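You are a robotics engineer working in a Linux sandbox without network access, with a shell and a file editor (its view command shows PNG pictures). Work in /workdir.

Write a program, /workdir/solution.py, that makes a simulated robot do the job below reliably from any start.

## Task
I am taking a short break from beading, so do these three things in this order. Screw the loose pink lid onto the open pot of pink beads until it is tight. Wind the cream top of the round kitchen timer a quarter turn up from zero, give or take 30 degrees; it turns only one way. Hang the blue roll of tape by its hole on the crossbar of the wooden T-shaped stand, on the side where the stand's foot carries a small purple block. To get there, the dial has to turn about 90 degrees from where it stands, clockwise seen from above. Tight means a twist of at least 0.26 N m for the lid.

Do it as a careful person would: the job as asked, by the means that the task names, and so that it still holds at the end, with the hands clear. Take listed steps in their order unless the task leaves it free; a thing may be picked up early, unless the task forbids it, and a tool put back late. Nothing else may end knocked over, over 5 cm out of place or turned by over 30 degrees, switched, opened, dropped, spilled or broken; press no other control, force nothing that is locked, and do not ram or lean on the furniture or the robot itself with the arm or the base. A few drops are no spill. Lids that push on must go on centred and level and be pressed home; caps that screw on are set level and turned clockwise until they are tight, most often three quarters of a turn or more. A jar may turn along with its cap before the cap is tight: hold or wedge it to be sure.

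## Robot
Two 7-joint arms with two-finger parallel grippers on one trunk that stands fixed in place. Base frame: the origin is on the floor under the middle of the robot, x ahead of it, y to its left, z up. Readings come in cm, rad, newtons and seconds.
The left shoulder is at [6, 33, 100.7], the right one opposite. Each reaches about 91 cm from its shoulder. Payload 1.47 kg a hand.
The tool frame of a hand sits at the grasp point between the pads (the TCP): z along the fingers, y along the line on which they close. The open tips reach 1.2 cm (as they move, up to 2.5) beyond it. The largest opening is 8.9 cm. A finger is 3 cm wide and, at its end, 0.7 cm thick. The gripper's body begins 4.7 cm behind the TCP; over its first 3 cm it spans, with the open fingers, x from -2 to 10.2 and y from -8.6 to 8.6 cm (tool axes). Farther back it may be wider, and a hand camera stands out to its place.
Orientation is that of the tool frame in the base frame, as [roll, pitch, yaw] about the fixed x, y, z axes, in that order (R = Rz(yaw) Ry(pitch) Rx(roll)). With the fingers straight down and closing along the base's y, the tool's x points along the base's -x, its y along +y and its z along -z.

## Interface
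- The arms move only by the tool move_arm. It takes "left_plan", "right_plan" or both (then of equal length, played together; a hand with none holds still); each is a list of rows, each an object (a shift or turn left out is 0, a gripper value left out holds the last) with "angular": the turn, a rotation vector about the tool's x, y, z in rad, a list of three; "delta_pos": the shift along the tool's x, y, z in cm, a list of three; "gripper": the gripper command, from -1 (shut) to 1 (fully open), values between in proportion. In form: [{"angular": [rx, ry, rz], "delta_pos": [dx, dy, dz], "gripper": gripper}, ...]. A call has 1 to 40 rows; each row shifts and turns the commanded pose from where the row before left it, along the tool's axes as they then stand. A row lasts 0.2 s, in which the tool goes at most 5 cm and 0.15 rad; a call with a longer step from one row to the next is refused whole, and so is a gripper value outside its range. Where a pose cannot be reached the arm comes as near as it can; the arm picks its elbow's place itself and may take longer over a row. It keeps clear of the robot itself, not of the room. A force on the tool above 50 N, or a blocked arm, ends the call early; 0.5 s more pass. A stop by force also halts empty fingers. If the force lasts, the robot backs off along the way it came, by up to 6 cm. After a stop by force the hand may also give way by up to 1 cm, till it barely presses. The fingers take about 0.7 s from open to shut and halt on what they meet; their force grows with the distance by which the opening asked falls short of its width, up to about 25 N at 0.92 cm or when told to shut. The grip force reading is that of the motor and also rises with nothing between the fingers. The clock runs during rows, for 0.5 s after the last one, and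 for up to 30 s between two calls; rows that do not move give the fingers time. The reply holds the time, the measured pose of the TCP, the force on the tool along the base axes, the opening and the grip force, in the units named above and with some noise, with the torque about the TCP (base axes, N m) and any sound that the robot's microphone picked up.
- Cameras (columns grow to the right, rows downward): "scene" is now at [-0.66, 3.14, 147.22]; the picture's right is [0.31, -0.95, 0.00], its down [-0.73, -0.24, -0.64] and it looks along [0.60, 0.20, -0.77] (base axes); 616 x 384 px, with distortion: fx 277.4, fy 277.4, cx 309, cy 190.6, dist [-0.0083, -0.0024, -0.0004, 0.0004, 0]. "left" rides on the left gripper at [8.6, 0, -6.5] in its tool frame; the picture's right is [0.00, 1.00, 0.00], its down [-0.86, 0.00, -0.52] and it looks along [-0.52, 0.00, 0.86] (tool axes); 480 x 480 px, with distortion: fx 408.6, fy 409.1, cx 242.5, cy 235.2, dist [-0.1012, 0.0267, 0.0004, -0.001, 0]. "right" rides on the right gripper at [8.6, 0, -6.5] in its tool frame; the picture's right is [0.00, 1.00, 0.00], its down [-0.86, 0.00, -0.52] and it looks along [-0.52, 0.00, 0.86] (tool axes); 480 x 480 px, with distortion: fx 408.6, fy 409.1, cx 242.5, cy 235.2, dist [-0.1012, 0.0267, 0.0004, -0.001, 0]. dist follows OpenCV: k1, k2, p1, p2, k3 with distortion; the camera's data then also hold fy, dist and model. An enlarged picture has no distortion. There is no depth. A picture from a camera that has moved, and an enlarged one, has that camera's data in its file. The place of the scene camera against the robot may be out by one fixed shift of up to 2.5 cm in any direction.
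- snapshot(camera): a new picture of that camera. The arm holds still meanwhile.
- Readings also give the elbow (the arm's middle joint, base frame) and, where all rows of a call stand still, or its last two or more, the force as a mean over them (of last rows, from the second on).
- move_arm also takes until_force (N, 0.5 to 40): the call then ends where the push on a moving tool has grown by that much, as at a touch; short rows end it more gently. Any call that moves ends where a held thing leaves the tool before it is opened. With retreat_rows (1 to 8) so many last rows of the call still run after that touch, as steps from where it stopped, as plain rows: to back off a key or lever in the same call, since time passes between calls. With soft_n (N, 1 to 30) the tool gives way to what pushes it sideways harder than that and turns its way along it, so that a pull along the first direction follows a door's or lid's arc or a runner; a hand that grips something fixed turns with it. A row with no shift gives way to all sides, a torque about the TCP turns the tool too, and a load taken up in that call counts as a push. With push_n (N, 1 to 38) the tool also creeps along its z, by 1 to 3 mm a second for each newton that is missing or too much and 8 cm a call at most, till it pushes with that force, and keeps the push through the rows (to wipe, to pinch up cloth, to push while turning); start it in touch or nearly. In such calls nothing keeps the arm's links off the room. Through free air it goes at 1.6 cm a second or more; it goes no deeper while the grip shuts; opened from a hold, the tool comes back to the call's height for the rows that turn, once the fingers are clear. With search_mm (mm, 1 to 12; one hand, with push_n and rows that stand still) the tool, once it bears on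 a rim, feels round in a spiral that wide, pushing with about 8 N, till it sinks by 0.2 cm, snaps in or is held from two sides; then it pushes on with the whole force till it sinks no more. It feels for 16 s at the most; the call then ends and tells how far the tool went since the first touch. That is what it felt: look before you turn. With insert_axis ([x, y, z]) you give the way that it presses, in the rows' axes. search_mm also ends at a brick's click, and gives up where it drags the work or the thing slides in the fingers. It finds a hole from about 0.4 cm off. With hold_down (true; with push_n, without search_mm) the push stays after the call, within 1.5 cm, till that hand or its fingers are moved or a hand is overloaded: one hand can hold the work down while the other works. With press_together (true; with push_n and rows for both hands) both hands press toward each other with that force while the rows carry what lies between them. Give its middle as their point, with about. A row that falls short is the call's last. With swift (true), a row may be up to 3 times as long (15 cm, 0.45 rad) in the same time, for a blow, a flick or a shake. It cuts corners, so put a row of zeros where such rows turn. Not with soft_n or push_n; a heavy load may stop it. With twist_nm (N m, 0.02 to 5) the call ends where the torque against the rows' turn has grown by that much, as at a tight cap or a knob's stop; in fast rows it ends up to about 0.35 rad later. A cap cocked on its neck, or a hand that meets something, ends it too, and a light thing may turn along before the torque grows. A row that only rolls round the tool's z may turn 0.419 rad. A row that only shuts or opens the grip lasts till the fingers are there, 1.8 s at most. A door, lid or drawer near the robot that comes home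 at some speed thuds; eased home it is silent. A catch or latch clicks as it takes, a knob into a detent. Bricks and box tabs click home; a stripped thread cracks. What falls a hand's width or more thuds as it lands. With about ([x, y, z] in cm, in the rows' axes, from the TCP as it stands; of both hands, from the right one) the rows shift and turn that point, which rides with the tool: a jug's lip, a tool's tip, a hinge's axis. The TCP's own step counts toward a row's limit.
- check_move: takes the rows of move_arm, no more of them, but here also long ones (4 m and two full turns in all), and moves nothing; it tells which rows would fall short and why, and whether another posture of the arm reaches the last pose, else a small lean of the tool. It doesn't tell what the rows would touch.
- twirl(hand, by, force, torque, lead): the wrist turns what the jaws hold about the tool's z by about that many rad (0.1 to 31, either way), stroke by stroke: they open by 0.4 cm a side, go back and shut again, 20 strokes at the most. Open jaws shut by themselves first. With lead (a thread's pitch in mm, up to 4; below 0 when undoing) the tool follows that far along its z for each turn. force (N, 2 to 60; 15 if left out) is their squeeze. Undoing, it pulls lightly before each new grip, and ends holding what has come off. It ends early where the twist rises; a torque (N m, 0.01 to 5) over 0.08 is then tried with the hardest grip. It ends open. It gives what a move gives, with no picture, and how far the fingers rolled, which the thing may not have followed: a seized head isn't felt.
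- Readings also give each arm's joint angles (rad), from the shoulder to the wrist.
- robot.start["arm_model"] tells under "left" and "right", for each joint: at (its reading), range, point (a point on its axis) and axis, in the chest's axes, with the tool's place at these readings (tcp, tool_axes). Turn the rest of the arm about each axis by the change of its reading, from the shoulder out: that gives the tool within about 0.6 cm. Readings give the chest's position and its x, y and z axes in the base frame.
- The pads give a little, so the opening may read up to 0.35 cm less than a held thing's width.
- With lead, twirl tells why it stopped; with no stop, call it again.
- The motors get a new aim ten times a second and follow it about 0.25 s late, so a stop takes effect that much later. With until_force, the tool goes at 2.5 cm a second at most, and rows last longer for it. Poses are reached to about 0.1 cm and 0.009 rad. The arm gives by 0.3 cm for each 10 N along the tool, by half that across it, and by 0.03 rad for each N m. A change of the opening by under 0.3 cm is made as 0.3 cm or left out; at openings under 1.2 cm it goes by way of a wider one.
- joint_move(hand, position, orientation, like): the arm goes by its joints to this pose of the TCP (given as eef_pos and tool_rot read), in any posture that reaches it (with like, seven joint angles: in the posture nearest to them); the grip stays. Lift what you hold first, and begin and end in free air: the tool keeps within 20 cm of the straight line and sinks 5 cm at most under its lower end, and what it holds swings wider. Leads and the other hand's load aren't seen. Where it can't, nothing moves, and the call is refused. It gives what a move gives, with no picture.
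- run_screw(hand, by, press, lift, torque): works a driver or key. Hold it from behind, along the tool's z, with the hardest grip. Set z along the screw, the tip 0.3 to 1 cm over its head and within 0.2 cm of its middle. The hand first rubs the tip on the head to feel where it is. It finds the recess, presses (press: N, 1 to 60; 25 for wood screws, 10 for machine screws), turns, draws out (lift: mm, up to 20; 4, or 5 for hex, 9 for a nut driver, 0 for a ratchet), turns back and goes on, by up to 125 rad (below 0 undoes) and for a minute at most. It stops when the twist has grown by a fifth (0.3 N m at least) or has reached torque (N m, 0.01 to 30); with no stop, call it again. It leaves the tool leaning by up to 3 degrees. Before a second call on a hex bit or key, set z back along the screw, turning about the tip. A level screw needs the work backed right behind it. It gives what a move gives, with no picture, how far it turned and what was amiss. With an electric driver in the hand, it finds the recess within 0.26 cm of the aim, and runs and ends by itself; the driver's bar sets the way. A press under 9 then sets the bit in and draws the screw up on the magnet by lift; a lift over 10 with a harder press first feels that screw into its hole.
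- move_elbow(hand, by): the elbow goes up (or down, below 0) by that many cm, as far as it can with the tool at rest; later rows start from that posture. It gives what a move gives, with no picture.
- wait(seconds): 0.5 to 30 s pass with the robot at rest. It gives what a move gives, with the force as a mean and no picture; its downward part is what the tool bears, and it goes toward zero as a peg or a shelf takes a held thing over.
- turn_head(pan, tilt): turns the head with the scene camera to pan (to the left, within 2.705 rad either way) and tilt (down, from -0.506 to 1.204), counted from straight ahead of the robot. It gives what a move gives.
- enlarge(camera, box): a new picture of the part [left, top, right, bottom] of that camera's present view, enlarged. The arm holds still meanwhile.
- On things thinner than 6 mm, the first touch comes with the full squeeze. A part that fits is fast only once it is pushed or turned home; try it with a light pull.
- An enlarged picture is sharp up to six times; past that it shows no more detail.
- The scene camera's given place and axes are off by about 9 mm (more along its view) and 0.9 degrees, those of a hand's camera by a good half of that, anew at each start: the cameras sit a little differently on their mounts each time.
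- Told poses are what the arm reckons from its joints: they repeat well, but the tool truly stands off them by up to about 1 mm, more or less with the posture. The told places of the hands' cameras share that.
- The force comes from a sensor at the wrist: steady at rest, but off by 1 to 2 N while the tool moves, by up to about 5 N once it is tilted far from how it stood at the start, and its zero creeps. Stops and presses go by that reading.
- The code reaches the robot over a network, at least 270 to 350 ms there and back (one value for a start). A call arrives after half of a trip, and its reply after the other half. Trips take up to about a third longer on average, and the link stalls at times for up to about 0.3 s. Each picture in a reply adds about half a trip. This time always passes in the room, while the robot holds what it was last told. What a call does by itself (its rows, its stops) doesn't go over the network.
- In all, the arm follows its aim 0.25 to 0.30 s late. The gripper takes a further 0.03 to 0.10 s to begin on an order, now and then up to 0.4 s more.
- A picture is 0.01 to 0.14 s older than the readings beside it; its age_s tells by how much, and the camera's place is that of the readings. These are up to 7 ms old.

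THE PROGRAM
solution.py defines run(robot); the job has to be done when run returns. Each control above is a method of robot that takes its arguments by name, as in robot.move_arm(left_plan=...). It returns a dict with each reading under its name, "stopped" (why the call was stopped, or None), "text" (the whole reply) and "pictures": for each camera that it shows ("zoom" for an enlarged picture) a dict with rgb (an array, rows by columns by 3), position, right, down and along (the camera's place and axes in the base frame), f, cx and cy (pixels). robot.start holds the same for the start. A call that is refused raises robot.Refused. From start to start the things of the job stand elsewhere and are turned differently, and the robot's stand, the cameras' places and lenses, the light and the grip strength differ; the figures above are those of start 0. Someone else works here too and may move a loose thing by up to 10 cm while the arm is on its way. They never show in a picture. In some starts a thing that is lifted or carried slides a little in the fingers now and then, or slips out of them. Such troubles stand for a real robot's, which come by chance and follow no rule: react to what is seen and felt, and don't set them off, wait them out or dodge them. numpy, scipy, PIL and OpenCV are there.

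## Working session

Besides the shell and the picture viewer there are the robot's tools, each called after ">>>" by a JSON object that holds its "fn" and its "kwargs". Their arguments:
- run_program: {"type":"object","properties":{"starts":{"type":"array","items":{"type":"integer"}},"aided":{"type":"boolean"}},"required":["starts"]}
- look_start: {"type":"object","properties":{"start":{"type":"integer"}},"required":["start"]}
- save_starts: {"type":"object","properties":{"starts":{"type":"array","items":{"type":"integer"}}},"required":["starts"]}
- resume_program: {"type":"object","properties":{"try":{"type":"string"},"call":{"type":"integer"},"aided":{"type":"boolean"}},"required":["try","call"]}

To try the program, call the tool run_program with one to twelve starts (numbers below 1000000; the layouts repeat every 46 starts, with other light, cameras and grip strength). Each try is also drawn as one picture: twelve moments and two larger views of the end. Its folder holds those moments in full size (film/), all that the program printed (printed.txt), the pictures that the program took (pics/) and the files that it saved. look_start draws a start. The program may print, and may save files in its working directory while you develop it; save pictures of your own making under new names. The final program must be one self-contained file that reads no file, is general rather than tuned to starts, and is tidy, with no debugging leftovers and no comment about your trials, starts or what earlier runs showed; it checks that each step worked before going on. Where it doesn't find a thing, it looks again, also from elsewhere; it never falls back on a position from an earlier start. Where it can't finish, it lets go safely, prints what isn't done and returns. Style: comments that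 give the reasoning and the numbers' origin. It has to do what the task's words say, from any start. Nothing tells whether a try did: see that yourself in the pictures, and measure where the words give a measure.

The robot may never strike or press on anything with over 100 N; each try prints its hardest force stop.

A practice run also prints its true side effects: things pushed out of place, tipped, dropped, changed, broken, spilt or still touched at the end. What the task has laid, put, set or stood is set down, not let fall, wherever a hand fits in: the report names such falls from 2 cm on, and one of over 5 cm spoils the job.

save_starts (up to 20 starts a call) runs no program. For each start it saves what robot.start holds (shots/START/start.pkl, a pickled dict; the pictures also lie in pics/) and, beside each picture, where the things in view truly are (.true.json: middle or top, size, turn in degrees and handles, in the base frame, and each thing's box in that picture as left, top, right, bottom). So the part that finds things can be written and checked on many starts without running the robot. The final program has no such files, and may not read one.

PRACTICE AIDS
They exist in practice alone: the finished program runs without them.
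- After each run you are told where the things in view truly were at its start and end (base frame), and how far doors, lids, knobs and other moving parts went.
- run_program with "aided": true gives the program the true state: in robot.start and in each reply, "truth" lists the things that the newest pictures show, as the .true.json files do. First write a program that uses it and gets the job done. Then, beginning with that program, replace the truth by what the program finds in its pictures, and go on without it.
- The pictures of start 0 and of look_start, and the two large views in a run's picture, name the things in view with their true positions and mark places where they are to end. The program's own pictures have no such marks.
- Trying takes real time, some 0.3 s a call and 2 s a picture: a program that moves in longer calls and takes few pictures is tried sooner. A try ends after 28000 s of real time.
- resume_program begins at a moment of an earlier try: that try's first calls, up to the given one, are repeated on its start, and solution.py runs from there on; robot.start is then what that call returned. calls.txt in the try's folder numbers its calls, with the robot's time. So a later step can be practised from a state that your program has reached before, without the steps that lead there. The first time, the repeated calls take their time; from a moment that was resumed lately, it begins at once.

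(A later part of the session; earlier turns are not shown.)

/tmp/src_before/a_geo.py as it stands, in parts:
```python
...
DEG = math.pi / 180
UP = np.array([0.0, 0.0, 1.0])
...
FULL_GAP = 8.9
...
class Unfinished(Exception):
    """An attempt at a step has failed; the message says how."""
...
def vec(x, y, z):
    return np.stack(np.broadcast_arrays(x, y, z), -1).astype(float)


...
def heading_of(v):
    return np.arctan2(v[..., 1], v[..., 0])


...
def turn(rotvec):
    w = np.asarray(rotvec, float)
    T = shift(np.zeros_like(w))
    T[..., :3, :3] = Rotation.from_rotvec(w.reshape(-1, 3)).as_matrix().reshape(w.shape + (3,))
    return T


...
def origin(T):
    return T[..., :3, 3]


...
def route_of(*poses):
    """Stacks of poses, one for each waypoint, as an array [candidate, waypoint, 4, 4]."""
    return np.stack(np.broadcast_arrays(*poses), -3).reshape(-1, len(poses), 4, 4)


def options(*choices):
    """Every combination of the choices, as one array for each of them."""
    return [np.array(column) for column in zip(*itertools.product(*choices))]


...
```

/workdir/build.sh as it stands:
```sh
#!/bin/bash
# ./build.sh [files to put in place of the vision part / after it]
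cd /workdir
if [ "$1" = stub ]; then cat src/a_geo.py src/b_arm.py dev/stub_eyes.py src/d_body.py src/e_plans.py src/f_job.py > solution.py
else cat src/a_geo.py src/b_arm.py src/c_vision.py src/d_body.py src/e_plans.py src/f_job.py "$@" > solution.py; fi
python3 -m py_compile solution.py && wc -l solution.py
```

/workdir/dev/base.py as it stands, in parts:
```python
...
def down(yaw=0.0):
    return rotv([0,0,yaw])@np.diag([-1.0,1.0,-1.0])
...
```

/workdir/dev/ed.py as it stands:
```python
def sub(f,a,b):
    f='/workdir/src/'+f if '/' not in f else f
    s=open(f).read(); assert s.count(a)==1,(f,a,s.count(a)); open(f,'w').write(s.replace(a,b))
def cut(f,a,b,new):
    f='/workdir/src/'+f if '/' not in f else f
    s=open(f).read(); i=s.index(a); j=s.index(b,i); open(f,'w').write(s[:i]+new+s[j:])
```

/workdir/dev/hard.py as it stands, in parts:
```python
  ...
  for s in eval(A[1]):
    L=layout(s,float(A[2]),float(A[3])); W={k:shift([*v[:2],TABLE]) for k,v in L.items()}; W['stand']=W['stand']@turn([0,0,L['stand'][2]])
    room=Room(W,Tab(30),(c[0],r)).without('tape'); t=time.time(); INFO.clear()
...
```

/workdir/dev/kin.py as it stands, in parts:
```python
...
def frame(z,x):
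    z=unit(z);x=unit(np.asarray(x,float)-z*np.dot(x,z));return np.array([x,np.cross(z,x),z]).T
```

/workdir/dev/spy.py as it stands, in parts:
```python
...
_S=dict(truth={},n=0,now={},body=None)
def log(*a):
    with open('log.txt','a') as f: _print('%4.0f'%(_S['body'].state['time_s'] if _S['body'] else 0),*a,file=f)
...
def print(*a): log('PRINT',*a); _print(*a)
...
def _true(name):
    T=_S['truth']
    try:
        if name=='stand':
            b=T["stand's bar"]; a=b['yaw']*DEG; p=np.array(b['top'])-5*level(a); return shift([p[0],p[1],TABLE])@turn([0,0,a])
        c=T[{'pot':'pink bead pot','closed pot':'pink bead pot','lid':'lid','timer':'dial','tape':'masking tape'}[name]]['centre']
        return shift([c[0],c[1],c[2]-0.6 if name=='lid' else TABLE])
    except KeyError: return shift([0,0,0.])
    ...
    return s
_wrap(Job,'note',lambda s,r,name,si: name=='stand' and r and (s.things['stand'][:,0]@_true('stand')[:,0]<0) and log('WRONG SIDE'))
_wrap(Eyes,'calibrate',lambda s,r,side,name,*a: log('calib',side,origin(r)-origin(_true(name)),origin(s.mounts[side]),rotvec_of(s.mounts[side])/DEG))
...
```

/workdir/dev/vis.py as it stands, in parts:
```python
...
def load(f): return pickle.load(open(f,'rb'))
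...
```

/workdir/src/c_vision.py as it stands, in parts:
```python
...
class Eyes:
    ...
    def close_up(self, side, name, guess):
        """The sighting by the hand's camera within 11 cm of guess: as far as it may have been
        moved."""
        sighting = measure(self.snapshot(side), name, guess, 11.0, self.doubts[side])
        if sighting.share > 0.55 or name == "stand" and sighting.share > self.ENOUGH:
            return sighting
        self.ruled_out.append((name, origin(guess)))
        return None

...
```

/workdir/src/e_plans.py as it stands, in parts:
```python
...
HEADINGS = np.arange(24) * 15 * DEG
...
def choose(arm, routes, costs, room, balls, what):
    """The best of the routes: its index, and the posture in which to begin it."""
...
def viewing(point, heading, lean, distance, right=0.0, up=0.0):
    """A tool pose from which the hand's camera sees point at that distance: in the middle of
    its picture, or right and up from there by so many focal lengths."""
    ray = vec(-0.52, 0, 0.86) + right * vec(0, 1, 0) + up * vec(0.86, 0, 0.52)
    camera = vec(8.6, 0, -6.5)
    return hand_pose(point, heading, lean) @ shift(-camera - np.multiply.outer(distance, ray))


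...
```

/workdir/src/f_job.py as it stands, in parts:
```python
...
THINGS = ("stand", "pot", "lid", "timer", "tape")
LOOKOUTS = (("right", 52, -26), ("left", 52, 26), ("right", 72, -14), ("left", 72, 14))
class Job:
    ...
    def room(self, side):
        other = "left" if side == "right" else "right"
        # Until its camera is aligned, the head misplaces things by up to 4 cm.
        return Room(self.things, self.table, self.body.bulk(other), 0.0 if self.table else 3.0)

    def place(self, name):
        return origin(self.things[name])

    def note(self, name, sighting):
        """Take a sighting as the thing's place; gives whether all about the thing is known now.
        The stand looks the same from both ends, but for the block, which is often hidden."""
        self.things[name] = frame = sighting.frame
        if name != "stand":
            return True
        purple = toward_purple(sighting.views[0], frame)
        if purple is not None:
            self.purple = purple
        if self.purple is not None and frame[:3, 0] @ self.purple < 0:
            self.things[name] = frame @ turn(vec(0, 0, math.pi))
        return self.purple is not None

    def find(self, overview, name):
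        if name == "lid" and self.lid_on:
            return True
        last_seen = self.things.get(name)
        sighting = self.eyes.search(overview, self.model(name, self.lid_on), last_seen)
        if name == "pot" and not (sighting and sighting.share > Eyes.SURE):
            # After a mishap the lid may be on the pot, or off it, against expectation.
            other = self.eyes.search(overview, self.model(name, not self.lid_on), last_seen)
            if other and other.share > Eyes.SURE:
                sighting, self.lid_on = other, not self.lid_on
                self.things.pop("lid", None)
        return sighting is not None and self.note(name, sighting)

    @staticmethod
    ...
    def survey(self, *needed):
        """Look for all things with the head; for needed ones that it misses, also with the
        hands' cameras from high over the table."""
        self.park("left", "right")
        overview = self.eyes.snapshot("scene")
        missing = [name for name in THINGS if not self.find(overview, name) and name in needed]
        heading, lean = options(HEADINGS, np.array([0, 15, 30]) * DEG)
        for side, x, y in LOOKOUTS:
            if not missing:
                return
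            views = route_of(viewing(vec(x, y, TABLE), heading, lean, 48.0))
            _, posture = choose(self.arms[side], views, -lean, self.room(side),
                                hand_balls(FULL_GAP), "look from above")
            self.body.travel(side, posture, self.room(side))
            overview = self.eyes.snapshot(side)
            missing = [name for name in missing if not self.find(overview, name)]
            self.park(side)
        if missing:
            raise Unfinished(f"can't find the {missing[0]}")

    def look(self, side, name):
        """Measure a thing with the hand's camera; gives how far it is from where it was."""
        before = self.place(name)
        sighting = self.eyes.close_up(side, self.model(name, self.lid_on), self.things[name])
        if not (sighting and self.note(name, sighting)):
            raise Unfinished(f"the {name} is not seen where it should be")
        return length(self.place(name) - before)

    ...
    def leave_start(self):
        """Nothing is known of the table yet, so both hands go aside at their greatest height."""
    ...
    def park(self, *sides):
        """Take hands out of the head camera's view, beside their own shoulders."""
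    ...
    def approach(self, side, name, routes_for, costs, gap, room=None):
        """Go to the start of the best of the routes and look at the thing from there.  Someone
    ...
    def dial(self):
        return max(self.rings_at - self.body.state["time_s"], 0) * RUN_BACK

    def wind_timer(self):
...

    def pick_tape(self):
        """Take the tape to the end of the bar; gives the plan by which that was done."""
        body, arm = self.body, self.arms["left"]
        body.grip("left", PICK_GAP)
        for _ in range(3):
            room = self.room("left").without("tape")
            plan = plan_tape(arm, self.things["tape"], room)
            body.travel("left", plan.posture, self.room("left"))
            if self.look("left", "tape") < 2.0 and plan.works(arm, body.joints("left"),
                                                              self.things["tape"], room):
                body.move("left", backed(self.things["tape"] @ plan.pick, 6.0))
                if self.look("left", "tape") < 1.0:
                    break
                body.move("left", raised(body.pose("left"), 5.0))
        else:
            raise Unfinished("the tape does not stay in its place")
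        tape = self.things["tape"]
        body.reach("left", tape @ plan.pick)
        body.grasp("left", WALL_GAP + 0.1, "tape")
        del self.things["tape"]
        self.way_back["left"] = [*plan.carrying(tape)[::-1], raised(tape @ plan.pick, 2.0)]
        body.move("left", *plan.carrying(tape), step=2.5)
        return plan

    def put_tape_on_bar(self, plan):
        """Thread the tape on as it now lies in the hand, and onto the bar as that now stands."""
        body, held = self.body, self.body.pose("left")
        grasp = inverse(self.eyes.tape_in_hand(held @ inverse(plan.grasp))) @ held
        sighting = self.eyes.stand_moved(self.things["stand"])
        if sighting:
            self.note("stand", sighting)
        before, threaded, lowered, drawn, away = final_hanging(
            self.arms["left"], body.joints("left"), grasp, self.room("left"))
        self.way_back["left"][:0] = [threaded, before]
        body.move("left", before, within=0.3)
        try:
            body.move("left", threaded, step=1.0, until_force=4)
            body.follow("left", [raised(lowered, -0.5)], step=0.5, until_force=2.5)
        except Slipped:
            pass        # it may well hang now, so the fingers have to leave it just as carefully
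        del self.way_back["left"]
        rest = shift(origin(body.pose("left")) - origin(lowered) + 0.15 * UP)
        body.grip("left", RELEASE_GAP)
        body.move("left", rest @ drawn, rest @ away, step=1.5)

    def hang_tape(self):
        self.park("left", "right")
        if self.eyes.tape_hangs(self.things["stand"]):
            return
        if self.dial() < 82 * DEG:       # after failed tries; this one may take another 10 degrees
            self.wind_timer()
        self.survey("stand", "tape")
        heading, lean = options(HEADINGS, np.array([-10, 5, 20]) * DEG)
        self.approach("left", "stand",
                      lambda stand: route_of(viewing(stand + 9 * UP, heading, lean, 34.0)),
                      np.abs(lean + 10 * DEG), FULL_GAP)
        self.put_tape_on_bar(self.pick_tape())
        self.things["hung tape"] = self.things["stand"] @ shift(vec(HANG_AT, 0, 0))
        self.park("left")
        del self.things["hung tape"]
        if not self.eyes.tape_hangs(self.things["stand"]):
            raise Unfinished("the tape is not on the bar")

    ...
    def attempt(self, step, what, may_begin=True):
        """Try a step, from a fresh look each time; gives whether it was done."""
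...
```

View /workdir/runs/035_start122/film.png

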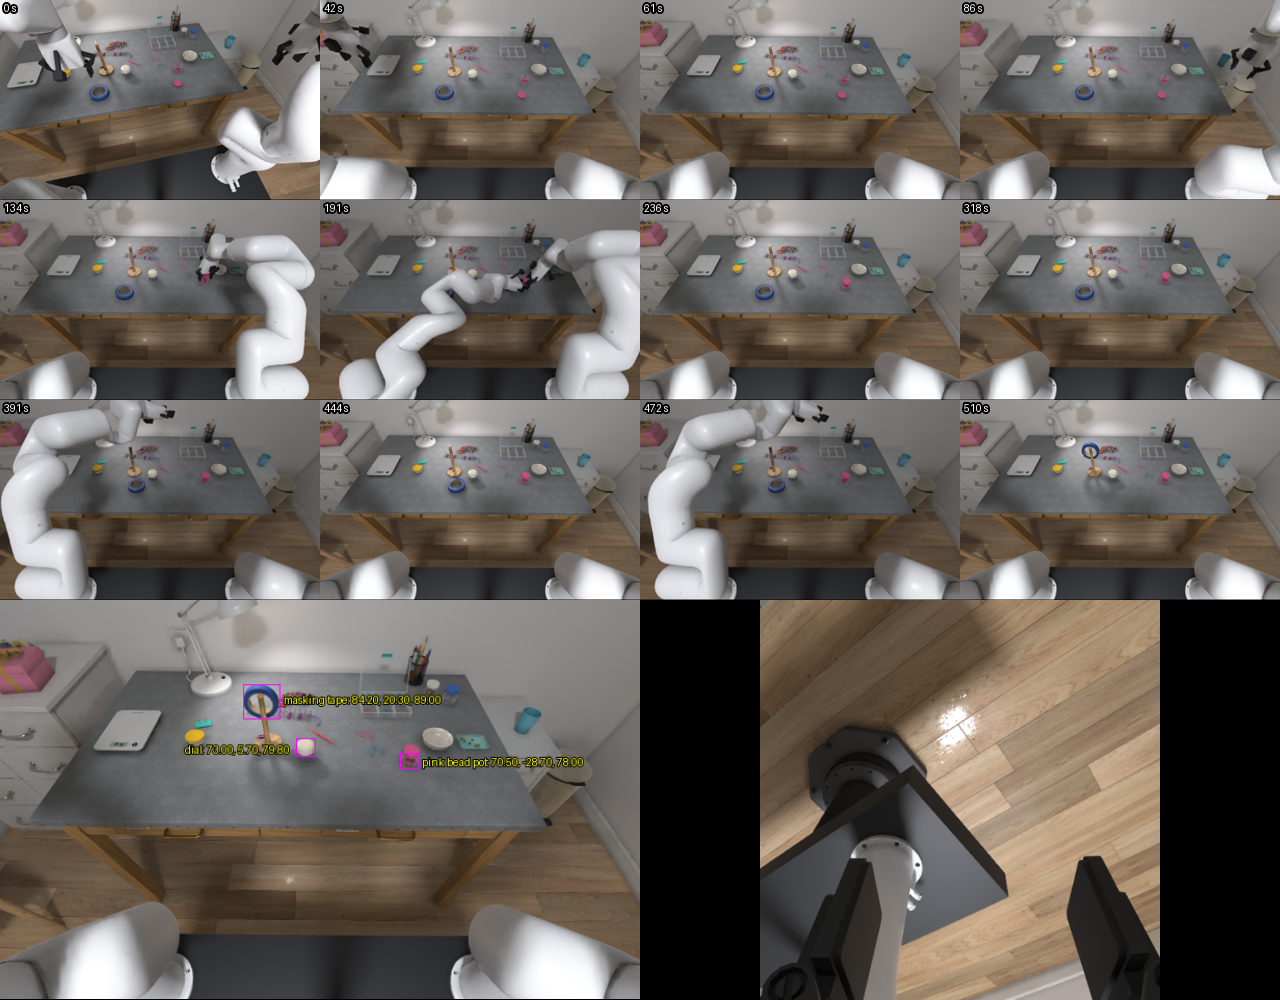

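```bash
cd /workdir; grep "right stand" runs/035_start100/log.txt runs/035_start146/log.txt; python3 - <<'E'
import pickle,glob,re,numpy as np
from PIL import Image
o=Image.new('RGB',(1440,960))
for k,(s,n) in enumerate(((100,17),(100,18),(100,19),(146,17),(146,18),(146,19))):
    fs=sorted(f for f in glob.glob(f'/workdir/runs/035_start{s}/p*_right.pkl'))
    d=pickle.load(open(fs[k%3],'rb')); print(fs[k%3],d['pic']['rgb'].shape)
    o.paste(Image.fromarray(d['pic']['rgb']).resize((480,480)),((k%3)*480,(k//3)*480))
o.save('/tmp/a.png')
E
sed -i 's/^    L=layout(s,float(A\[2\]),float(A\[3\]));/    L=layout(s,float(A[2]),float(A[3]))\n    if len(A)>4:\n        g=np.random.default_rng(s)\n        while True:\n            L["tape"]=(np.array(L["stand"][:2])+g.uniform(11.3,16)*level(g.uniform(70,230)*DEG)[:2]).tolist()\n            if all(np.hypot(*(np.array(L["tape"])-L[k]))>10 for k in ("pot","timer")): break\n   /' dev/hard.py; sed -n 14,24p dev/hard.py
(timeout 540 python3 dev/hard.py "range(400,450)" -180 180 near > /tmp/h_a.txt &  timeout 540 python3 dev/hard.py "range(450,500)" -180 180 near > /tmp/h_b.txt; wait); cat /tmp/h_?.txt | wc -l; grep -h FAIL /tmp/h_?.txt
```

```text
runs/035_start100/log.txt:  23   see 17 right stand 0.59 [0.77 3.23] moved 3.3 yaw 74
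runs/035_start100/log.txt:  23   see 18 right stand 0.59 [0.56 1.67] moved 0.2 yaw 68
runs/035_start100/log.txt:  23   see 19 right stand 0.59 [0.54 1.55] moved 5.0 yaw 72
runs/035_start100/log.txt:  23   see 20 right stand 0.60 [0.6  1.96] moved 5.6 yaw 68
runs/035_start100/log.txt:  23   see 21 right stand 0.25 [19.51 50.73] moved 2.0 yaw 65
runs/035_start146/log.txt:  26   see 18 right stand 0.29 [-0.76 -0.46] moved 2.9 yaw 74
runs/035_start146/log.txt:  26   see 19 right stand 0.71 [-0.61  0.66] moved 5.9 yaw -23
runs/035_start146/log.txt:  26   see 20 right stand 0.61 [-0.45  1.83] moved 0.4 yaw 64
runs/035_start146/log.txt:  26   see 21 right stand 0.41 [-26.23  11.97] moved 11.8 yaw 87
runs/035_start146/log.txt:  26   see 22 right stand 0.57 [-0.51  1.44] moved 13.2 yaw 69
/workdir/runs/035_start100/p016_right.pkl (480, 480, 3)
/workdir/runs/035_start100/p017_right.pkl (480, 480, 3)
/workdir/runs/035_start100/p018_right.pkl (480, 480, 3)
/workdir/runs/035_start146/p017_right.pkl (480, 480, 3)
/workdir/runs/035_start146/p018_right.pkl (480, 480, 3)
/workdir/runs/035_start146/p019_right.pkl (480, 480, 3)
    L=layout(s,float(A[2]),float(A[3]))
    if len(A)>4:
        g=np.random.default_rng(s)
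        while True:
            L["tape"]=(np.array(L["stand"][:2])+g.uniform(11.3,16)*level(g.uniform(70,230)*DEG)[:2]).tolist()
            if all(np.hypot(*(np.array(L["tape"])-L[k]))>10 for k in ("pot","timer")): break
    W={k:shift([*v[:2],TABLE]) for k,v in L.items()}; W['stand']=W['stand']@turn([0,0,L['stand'][2]])
    room=Room(W,Tab(30),(c[0],r)).without('tape'); t=time.time(); INFO.clear()
    try: p=plan_tape(arm,W['tape'],room); out='ok '+str(INFO)
    except Unfinished: out='FAIL t%.0f'%(time.time()-t)
    print(s,out,'stand',np.round(L['stand'][:2]),'%.0f'%(L['stand'][2]/DEG),'tape',np.round(L['tape']),flush=True)
100
413 FAIL t16 stand [60.  7.] -38 tape [50. 13.]
421 FAIL t9 stand [80. 26.] -51 tape [77. 38.]
```

View /tmp/a.png

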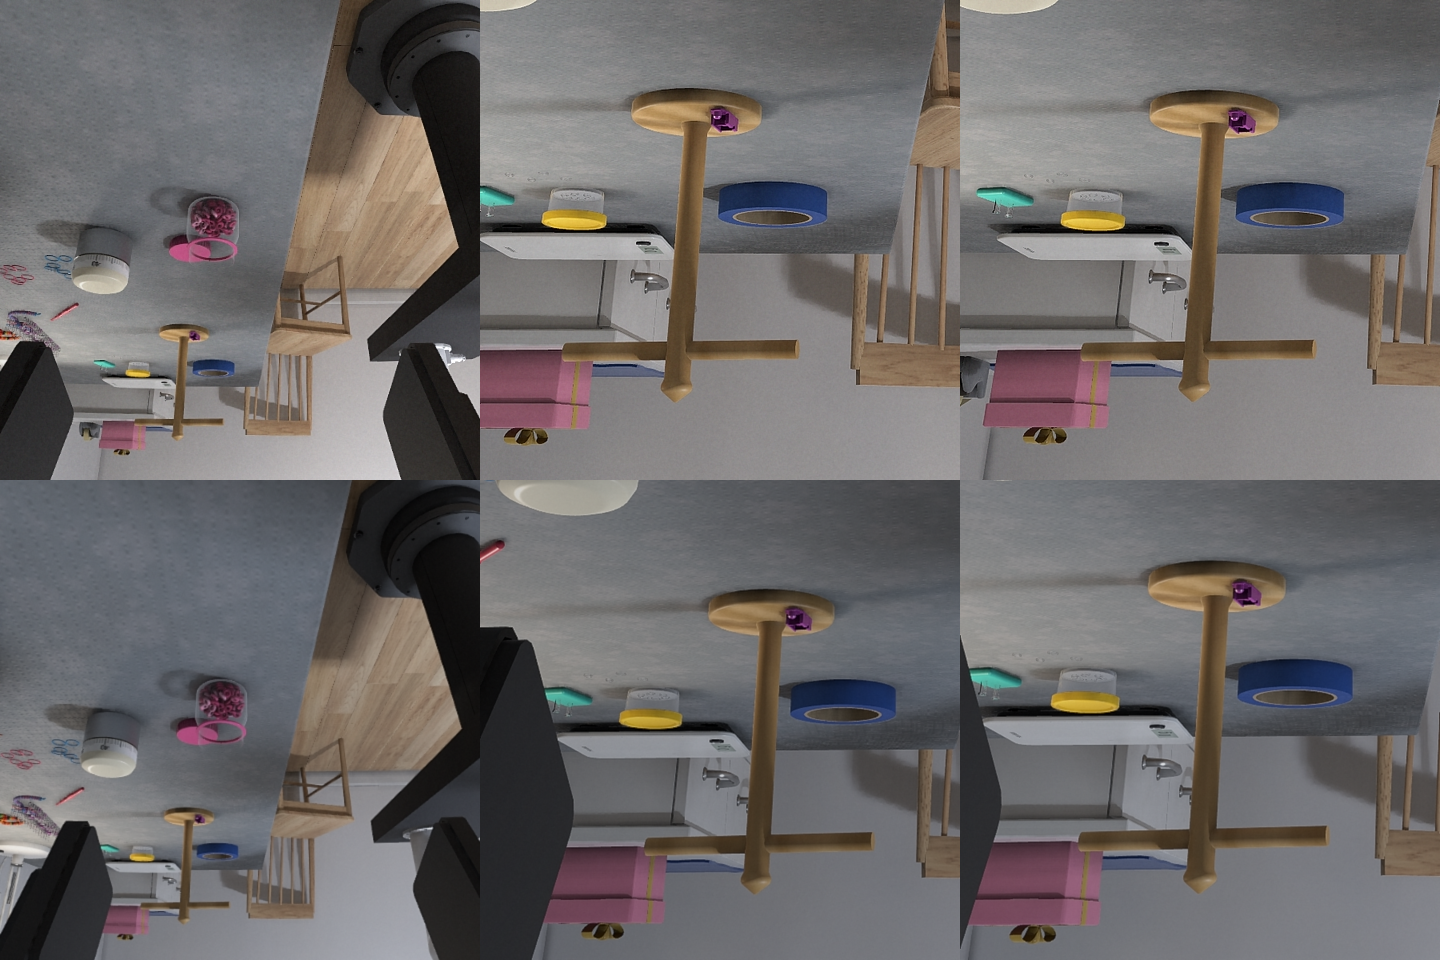

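```bash
cd /workdir; python3 - <<'E'
import sys; sys.path.insert(0,'dev')
from ed import *
cut('f_job.py','    def note(self','    def find(self','''    def note(self, name, sighting):
        """Take a sighting as the thing's place.  The stand looks the same from both ends but for
        the purple block, which is often hidden, so the way to that is remembered."""
        self.things[name] = frame = sighting.frame
        if name == "stand":
            purple = toward_purple(sighting.views[0], frame)
            self.purple = self.purple if purple is None else purple
            if self.purple is not None and frame[:3, 0] @ self.purple < 0:
                self.things[name] = frame @ turn(vec(0, 0, math.pi))

''')
sub('f_job.py','''        return sighting is not None and self.note(name, sighting)
''','''        if sighting:
            self.note(name, sighting)
        return sighting is not None
''')
sub('f_job.py','''        if not (sighting and self.note(name, sighting)):
            raise Unfinished(f"the {name} is not seen where it should be")
''','''        if sighting is None:
            raise Unfinished(f"the {name} is not seen where it should be")
        self.note(name, sighting)
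''')
sub('f_job.py','''        heading, lean = options(HEADINGS, np.array([0, 15, 30]) * DEG)
        for side, x, y in LOOKOUTS:''','''        # At a lean of -30 degrees, the hand's camera looks straight down.
        heading, lean = options(HEADINGS, np.array([-30, -15, 0]) * DEG)
        for side, x, y in LOOKOUTS:''')
sub('f_job.py','choose(self.arms[side], views, -lean, self.room(side),','choose(self.arms[side], views, 3 * lean, self.room(side),')
cut('f_job.py','''        if self.dial() < 82 * DEG:''','''        self.put_tape_on_bar(self.pick_tape())''','''        if self.dial() < 86 * DEG:       # after failed tries; this one may take another 10 degrees
            self.wind_timer()
        self.survey("stand", "tape")
        self.inspect_stand()
''')
sub('f_job.py','''    def pick_tape(self):''','''    def inspect_stand(self):
        """Measure the stand from above, and from further sides while the block stays hidden."""
        heading, lean = options(HEADINGS, np.array([-10, 5, 20]) * DEG)
        costs = np.abs(lean + 10 * DEG)

        def routes_for(stand):
            return route_of(viewing(stand + 9 * UP, heading, lean, 34.0))

        for _ in range(4):
            best = self.approach("left", "stand", routes_for, costs, FULL_GAP)
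            if self.purple is not None:
                return
            costs += 5 * (np.cos(heading - heading[best]) > 0.5)
        raise Unfinished("the purple block is not to be seen")

    def pick_tape(self):''')
sub('dev/spy.py',"lambda s,r,name,si: name=='stand' and r and (s.things['stand'][:,0]@_true('stand')[:,0]<0) and log('WRONG SIDE'))","lambda s,r,name,si: name=='stand' and (log('    purple',si.views[0].camera,None if toward_purple(si.views[0],si.frame) is None else '%.0f'%((heading_of(s.purple)-heading_of(_true('stand')[:,0]))/DEG%360)),s.purple is not None and (s.things['stand'][:,0]@_true('stand')[:,0]<0) and log('WRONG SIDE')))")
E
cat > dev/x4.py <<'E'

# experiment: the head misses everything in the first survey, and never sees the purple block
_find=Job.find
def _find2(s,overview,name):
    if overview.camera=='scene' and not _S.get('did'): return False
    return _find(s,overview,name)
Job.find=_find2
_tp=toward_purple
def toward_purple(view,stand):
    if view.camera=='scene' or _S.get('hide',0)>0: return None
    return _tp(view,stand)
def run(robot):
    job=Job(robot); job.leave_start(); job.attempt(lambda: job.survey(*THINGS),'survey'); _S['did']=1
    for n,T in job.things.items(): log('   FOUND',n,(origin(T)-origin(_true(n)))[:2])
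    job.purple=None; _S['hide']=1
    job.attempt(job.get_ready,'ready')
    job.attempt(lambda: job.attempt(job.inspect_stand,'hidden',True) if 0 else None,'x')
    try: job.inspect_stand()
    except Unfinished as e: log('expected',e)
    _S['hide']=0; job.inspect_stand(); job.park('left')
E
./build.sh dev/spy.py dev/x4.py
```

```text
2096 solution.py
```

>>> {"fn": "run_program", "kwargs": {"starts": [100,3,59,76], "aided": true}}

```text
start 100: the program ran to its end; ended at 141 s after 99 calls; force stops 0; side effects: none; picture: runs/036_start100/film.png
truly, at the start (base frame, cm): pink bead pot middle [54.7, -32.9, 78.0], turned -160.0 degrees; dial middle [67.8, -26.3, 79.8], turned to 0.0 degrees (shut 0.0, open 355.0); masking tape middle [59.6, 44.5, 76.2], turned -146.0 degrees; stand's bar top [58.6, 11.5, 92.8], turned -168.0 degrees; bracelet stand middle [63.5, 12.5, 85.1], turned -168.0 degrees; loom base middle [61.1, 10.3, 76.8], turned -168.0 degrees; lid middle [58.0, -25.0, 75.6], turned -90.0 degrees
truly, at the end (base frame, cm): pink bead pot middle [54.7, -32.9, 78.0], turned -160.0 degrees; dial middle [67.8, -26.3, 79.8], turned to 0.0 degrees (shut 0.0, open 355.0); masking tape middle [59.6, 44.5, 76.2], turned -146.0 degrees; stand's bar top [58.6, 11.5, 92.8], turned -168.0 degrees
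truly, parts that move: dial turns from 0 (shut) to 355 (open) degrees: 0 at the start, 0 to 0 on the way, 0 at the end; tool drawer slides from 0 (shut) to 280 (open) mm: 0 at the start, 0 to 0 on the way, 0 at the end; kitchen scale tare button slides from 0 (shut) to 2 (open) mm: -0 at the start, -0 to -0 on the way, -0 at the end; band drawer slides from 0 (shut) to 280 (open) mm: 0 at the start, 0 to 0 on the way, 0 at the end

start 3: the program ran to its end; ended at 136 s after 98 calls; force stops 0; side effects: none; picture: runs/036_start3/film.png
truly, at the start (base frame, cm): pink bead pot middle [43.9, -10.0, 78.0], turned 113.0 degrees; dial middle [70.1, -11.7, 79.8], turned to 0.0 degrees (shut 0.0, open 355.0); masking tape middle [33.9, 32.2, 76.2], turned -3.0 degrees; stand's bar top [37.2, 1.7, 92.8], turned -128.0 degrees; bracelet stand middle [40.3, 5.7, 85.1], turned -128.0 degrees; loom base middle [39.9, 2.4, 76.8], turned -128.0 degrees; lid middle [33.0, -30.0, 75.6], turned -90.0 degrees; loose blue loom band middle [49.4, -22.1, 75.1]; loose blue loom band middle [49.9, -26.0, 75.1]; loose blue loom band middle [51.5, -20.0, 75.1]; loose blue loom band middle [51.8, -21.9, 75.2]; loose blue loom band middle [51.7, -26.1, 75.1]; loose blue loom band middle [52.5, -23.8, 75.1]; loose blue loom band middle [53.1, -22.9, 75.1]; loom hook middle [58.8, -4.2, 75.3], turned 48.0 degrees; loose pink loom band middle [57.9, -22.9, 75.1]
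truly, at the end (base frame, cm): pink bead pot middle [43.9, -10.0, 78.0], turned 113.0 degrees; dial middle [70.1, -11.7, 79.8], turned to 0.0 degrees (shut 0.0, open 355.0); masking tape middle [33.9, 32.2, 76.2], turned -3.0 degrees; stand's bar top [37.2, 1.7, 92.8], turned -128.0 degrees; kitchen scale tare button middle [51.4, 59.5, 76.9], slid to -0.0 (shut 0.0, open 0.2)
truly, parts that move: dial turns from 0 (shut) to 355 (open) degrees: 0 at the start, 0 to 0 on the way, 0 at the end; kitchen scale tare button slides from 0 (shut) to 2 (open) mm: -0 at the start, -0 to -0 on the way, -0 at the end; tool drawer slides from 0 (shut) to 280 (open) mm: 0 at the start, 0 to 0 on the way, 0 at the end; band drawer slides from 0 (shut) to 280 (open) mm: 0 at the start, 0 to 0 on the way, 0 at the end

start 59: the program ran to its end; ended at 184 s after 120 calls; force stops 0; side effects: none; picture: runs/036_start59/film.png
truly, at the start (base frame, cm): pink bead pot middle [66.0, -11.5, 78.0], turned -101.0 degrees; dial middle [81.9, -33.8, 79.8], turned to 0.0 degrees (shut 0.0, open 355.0); masking tape middle [56.8, 23.4, 76.2], turned 65.0 degrees; stand's bar top [79.5, 8.8, 92.8], turned 4.0 degrees; bracelet stand middle [74.5, 8.5, 85.1], turned 4.0 degrees; loom base middle [77.2, 10.3, 76.8], turned 4.0 degrees
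truly, at the end (base frame, cm): pink bead pot middle [66.0, -11.5, 78.0], turned -101.0 degrees; dial middle [81.9, -33.8, 79.8], turned to 0.0 degrees (shut 0.0, open 355.0); masking tape middle [56.8, 23.4, 76.2], turned 65.0 degrees; stand's bar top [79.5, 8.8, 92.8], turned 4.0 degrees
truly, parts that move: dial turns from 0 (shut) to 355 (open) degrees: 0 at the start, 0 to 0 on the way, 0 at the end; tool drawer slides from 0 (shut) to 280 (open) mm: 0 at the start, 0 to 0 on the way, 0 at the end; band drawer slides from 0 (shut) to 280 (open) mm: 0 at the start, 0 to 0 on the way, 0 at the end

start 76: the program ran to its end; ended at 182 s after 136 calls; force stops 0; side effects: none; picture: runs/036_start76/film.png
truly, at the start (base frame, cm): pink bead pot middle [69.8, -28.2, 78.0], turned -71.0 degrees; dial middle [73.1, 5.7, 79.8], turned to 0.0 degrees (shut 0.0, open 355.0); masking tape middle [59.6, 22.7, 76.2], turned 122.0 degrees; stand's bar top [83.9, 20.2, 92.8], turned 13.0 degrees; kitchen timer middle [73.1, 5.7, 76.7], turned 168.0 degrees; bracelet stand middle [79.0, 19.1, 85.1], turned 13.0 degrees
truly, at the end (base frame, cm): pink bead pot middle [69.8, -28.2, 78.0], turned -71.0 degrees; dial middle [73.1, 5.7, 79.8], turned to 0.0 degrees (shut 0.0, open 355.0); masking tape middle [59.6, 22.7, 76.2], turned 122.0 degrees; stand's bar top [83.9, 20.2, 92.8], turned 13.0 degrees
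truly, parts that move: dial turns from 0 (shut) to 355 (open) degrees: 0 at the start, 0 to 0 on the way, 0 at the end; tool drawer slides from 0 (shut) to 280 (open) mm: 0 at the start, 0 to 0 on the way, 0 at the end; band drawer slides from 0 (shut) to 280 (open) mm: 0 at the start, 0 to 0 on the way, 0 at the end
```

```bash
cd /workdir; for s in 100 3 59 76; do echo == $s; grep -v "scene" runs/036_start$s/log.txt | grep -vE "calib|align|== x" | awk '!($2=="see" && $6<0.4)' | cut -c1-100; done
```

```text
== 100
  17   see 15 right pot 0.54 [2.41 8.12] moved 0.2 
  17   see 16 right pot 0.92 [-0.79  0.34] moved 0.4 
  17   see 17 right lid 1.00 [-0.8   0.23] moved 0.3 
  17   see 18 right timer 1.00 [-0.82  0.23] moved 0.1 
  36   see 27 left stand 0.72 [-0.35 -0.13] moved 0.6 yaw -1
  36     purple left 22
  36   see 28 left tape 0.84 [-0.08 -0.2 ] moved 0.6 
  40 == survey True {'pink bead pot': -160.0, 'kitchen timer': 112.0} 0.0
  40    FOUND pot [-0.79  0.34]
  40    FOUND lid [-0.8   0.23]
  40    FOUND timer [-0.82  0.23]
  40    FOUND stand [-0.35 -0.13]
  40    FOUND tape [-0.08 -0.2 ]
  52   see 38 right lid 1.00 [-0.08 -0.31] moved 2.9 
  56   see 40 right lid 1.00 [ 0.02 -0.37] moved 0.1 
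  76   see 54 left tape 0.82 [-0.66 -0.51] moved 3.3 
  81   see 56 left tape 0.83 [-0.36 -0.71] moved 0.4 
  97 == ready True {'pink bead pot': -160.0, 'kitchen timer': 112.0} 0.0
 111   see 85 left stand 0.64 [ 0.06 -0.15] moved 0.1 yaw -0
 111     purple left None
 117   see 88 left stand 0.65 [-0.17 -0.2 ] moved 0.2 yaw -0
 117     purple left None
 127   see 92 left stand 0.74 [-0.13 -0.13] moved 0.1 yaw -0
 127     purple left None
 133   see 95 left stand 0.76 [-0.04 -0.2 ] moved 0.1 yaw -0
 133     purple left None
 133 expected the purple block is not to be seen
 136   see 97 left stand 0.64 [ 0.03 -0.16] moved 0.1 yaw -0
 136     purple left 31
== 3
  16   see 16 right pot 0.95 [0.91 0.34] moved 0.4 
  16   see 17 right lid 1.00 [ 33.99 -29.38] moved 1.1 
  16   see 18 right timer 1.00 [0.78 0.23] moved 1.0 
  36   see 27 left stand 0.59 [-0.85 -0.21] moved 0.6 yaw 1
  36     purple left 42
  36   see 32 left tape 0.91 [-0.9  -0.37] moved 0.2 
  43 == survey True {'pink bead pot': 113.0} 0.0
  43    FOUND pot [0.91 0.34]
  43    FOUND lid [ 33.99 -29.38]
  43    FOUND timer [0.78 0.23]
  43    FOUND stand [-0.85 -0.21]
  43    FOUND tape [-0.9  -0.37]
  52   see 41 right lid 1.00 [0.03 0.2 ] moved 0.8 
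  71   see 54 left tape 0.89 [-0.61 -0.18] moved 1.3 
  88 == ready True {'pink bead pot': 113.0, 'kitchen timer': -118.0} 0.0
 104   see 84 left stand 0.76 [-0.08  0.08] moved 0.1 yaw 0
 104     purple left None
 111   see 87 left stand 0.77 [-0.13  0.1 ] moved 0.1 yaw 0
 111     purple left None
 121   see 91 left stand 0.75 [-0.16  0.02] moved 0.1 yaw 0
 121     purple left None
 128   see 94 left stand 0.66 [-0.05  0.14] moved 0.2 yaw 0
 128     purple left None
 128 expected the purple block is not to be seen
 131   see 96 left stand 0.75 [-0.05  0.08] moved 0.1 yaw 0
 131     purple left 31
== 59
  17   see 15 right pot 0.54 [ -3.62 -18.18] moved 0.7 
  17   see 16 right pot 0.91 [-0.27  0.11] moved 0.5 
  17   see 17 right lid 1.00 [-0.26  0.17] moved 0.3 
  41   see 31 left stand 0.48 [0.14 0.59] moved 0.7 yaw 1
  41     purple left 44
  41   see 41 left tape 1.00 [0.11 0.49] moved 0.1 
  54   see 45 right timer 1.00 [-0.2   0.09] moved 0.4 
  58 == survey True {'pink bead pot': -101.0, 'kitchen timer': -48.0} 0.0
  58    FOUND pot [-0.27  0.11]
  58    FOUND lid [-0.26  0.17]
  58    FOUND stand [0.14 0.59]
  58    FOUND tape [0.11 0.49]
  58    FOUND timer [-0.2   0.09]
  69   see 55 right lid 1.00 [ 0.18 -0.13] moved 2.1 
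  94   see 69 left tape 0.98 [-0.44 -0.3 ] moved 1.1 
 110 == ready True {'pink bead pot': -101.0, 'kitchen timer': -48.0} 0.0
 128   see 98 left stand 0.66 [ 0.03 -0.01] moved 0.1 yaw -0
 128     purple left None
 139   see 102 left stand 0.82 [0.04 0.02] moved 0.0 yaw -0
 139     purple left None
 149   see 106 left stand 0.66 [0.01 0.  ] moved 0.0 yaw -0
 149     purple left None
 159   see 110 left stand 0.82 [0.01 0.03] moved 0.0 yaw -0
 159     purple left None
 159 expected the purple block is not to be seen
 169   see 114 left stand 0.66 [0.03 0.01] moved 0.0 yaw -0
 169     purple left None
 179   see 118 left stand 0.82 [0.04 0.01] moved 0.0 yaw -0
 179     purple left 33
== 76
  20   see 16 right pot 0.54 [-11.89   3.22] moved 0.1 
  20   see 17 right pot 0.97 [ 0.03 -0.07] moved 0.3 
  20   see 18 right lid 1.00 [0.03 0.04] moved 0.1 
  42   see 38 left timer 0.41 [-37.6   22.08] moved 0.5 
  42   see 42 left tape 1.00 [-0.04  0.43] moved 0.5 
  54   see 51 right timer 0.98 [0.15 0.04] moved 0.4 
  64   see 55 left stand 0.57 [-0.09  0.41] moved 0.5 yaw 1
  64   see 57 left stand 0.58 [-0.08  0.41] moved 5.3 yaw 1
  64     purple left None
  71 == survey True {'pink bead pot': -71.0, 'kitchen timer': 168.0} 0.0
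  71    FOUND pot [ 0.03 -0.07]
  71    FOUND lid [0.03 0.04]
  71    FOUND tape [-0.04  0.43]
  71    FOUND timer [0.15 0.04]
  71    FOUND stand [-0.08  0.41]
  83   see 72 right lid 1.00 [0.32 0.11] moved 2.4 
 102   see 85 left tape 0.98 [-0.36  0.04] moved 2.2 
 119 == ready True {'pink bead pot': -71.0, 'kitchen timer': 168.0} 0.0
 138   see 118 left stand 0.71 [0.1  0.01] moved 0.2 yaw 1
 138     purple left None
 149   see 122 left stand 0.84 [ 0.06 -0.  ] moved 0.0 yaw -0
 149     purple left None
 158   see 126 left stand 0.74 [ 0.08 -0.03] moved 0.0 yaw 1
 158     purple left None
 168   see 130 left stand 0.83 [ 0.06 -0.02] moved 0.0 yaw -0
 168     purple left None
 168 expected the purple block is not to be seen
 177   see 134 left stand 0.73 [ 0.06 -0.04] moved 0.0 yaw 1
 177     purple left 43
```

```bash
cd /workdir; for d in runs/02[4-9]_* runs/030_* runs/03[45]_*; do [ -f $d/printed.txt ] && echo "$(basename $d) $(grep -c slipped $d/printed.txt) $(tail -1 $d/printed.txt | cut -c1-60)"; done | awk '{n++; if ($2>0 || $3!="All") print} END {print n" runs"}'; cat runs/02[4-9]_*/printed.txt runs/03[045]_*/printed.txt | grep While | sort | uniq -c | sort -rn
```

```text
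024_start2 0 Not done: screw the lid tight, wind the timer, hang up the t
025_start15 3 Not done: hang up the tape.
025_start5 0 Not done: find the things, screw the lid tight, put the pot 
025_start8 0 Not done: find the things, screw the lid tight, put the pot 
027_start15 1 right_elbow: [-4.02, -30.9, 128.71]
028_start20 1 All is done.
028_start29 1 Not done: hang up the tape.
029_start33 1 All is done.
030_start104 0 While trying to close: the right hand met something on its w
030_start33 0 
030_start53 0 While trying to close: the pot is not seen where it should b
030_start58 0 While trying to close: the pot is not seen where it should b
030_start79 0 While trying to close: the pot is not seen where it should b
030_start99 0 While trying to close: the pot is not seen where it should b
71 runs
     24 While trying to close: the pot is not seen where it should be.
     10 While trying to find the things: found no way to work on the lid.
      5 While trying to screw the lid tight: the lid is not seen in the hand.
      5 While trying to hang up the tape: it slipped from the fingers.
      4 While trying to hang up the tape: can't find the tape.
      3 While trying to hang up the tape: the fingers shut at 0.0 cm, not on the tape.
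      2 While trying to hang up the tape: the left hand met something on its way.
      2 While trying to hang up the tape: found no way to bring the tape to the bar.
      2 While trying to close: the right hand met something on its way.
      1 While trying to screw the lid tight: the pot is not seen where it should be.
      1 While trying to screw the lid tight: it slipped from the fingers.
      1 While trying to hang up the tape: the tape does not stay in its place.
      1 While trying to find the things: the views of the tape do not agree.
      1 While trying to close: the lid has not come tight.
```

```bash
cd /workdir; python3 - <<'E'
import sys; sys.path.insert(0,'dev')
from ed import *
sub('c_vision.py','if sighting.share > 0.55 or name == "stand" and sighting.share > self.ENOUGH:','if sighting.share > 0.6 or name == "stand" and sighting.share > self.ENOUGH:')
E
./build.sh; python3 -m pyflakes solution.py 2>&1 | head; python3 -m pycodestyle --max-line-length=100 solution.py 2>&1 | head -3; awk 'length>100{print FILENAME": "FNR": "length}' src/*.py; python3 - <<'E'
import ast,re,collections
src=open('/workdir/solution.py').read(); t=ast.parse(src)
names=collections.Counter(re.findall(r'[A-Za-z_]\w*',re.sub(r'#.*','',src)))
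defs=set()
for n in ast.walk(t):
    if isinstance(n,(ast.FunctionDef,ast.ClassDef)): defs.add(n.name)
    if isinstance(n,ast.Name) and isinstance(n.ctx,ast.Store): defs.add(n.id)
    if isinstance(n,ast.Attribute) and isinstance(n.ctx,ast.Store): defs.add(n.attr)
print([d for d in defs if names[d]<2])
# unused locals / args
for f in ast.walk(t):
    if isinstance(f,ast.FunctionDef):
        st={n.id for n in ast.walk(f) if isinstance(n,ast.Name) and isinstance(n.ctx,ast.Store)}|{a.arg for a in f.args.args}
        ld={n.id for n in ast.walk(f) if isinstance(n,ast.Name) and isinstance(n.ctx,ast.Load)}
        u=st-ld-{'_','self'}
        if u: print(f.name,u)
print([f.name for f in ast.walk(t) if isinstance(f,(ast.FunctionDef,ast.ClassDef)) and not ast.get_docstring(f) and f.end_lineno-f.lineno>9])
E
```

```text
1992 solution.py
python3.13: No module named pyflakes
python3.13: No module named pycodestyle
['POT_HEIGHT']
['TapePlan', 'Job', 'run', '__init__', '__init__', '__init__', '__init__', 'find', 'move_thing', 'turn_lid_over', 'put_lid_on', 'tighten_lid', 'wind_timer', 'hang_tape']
```

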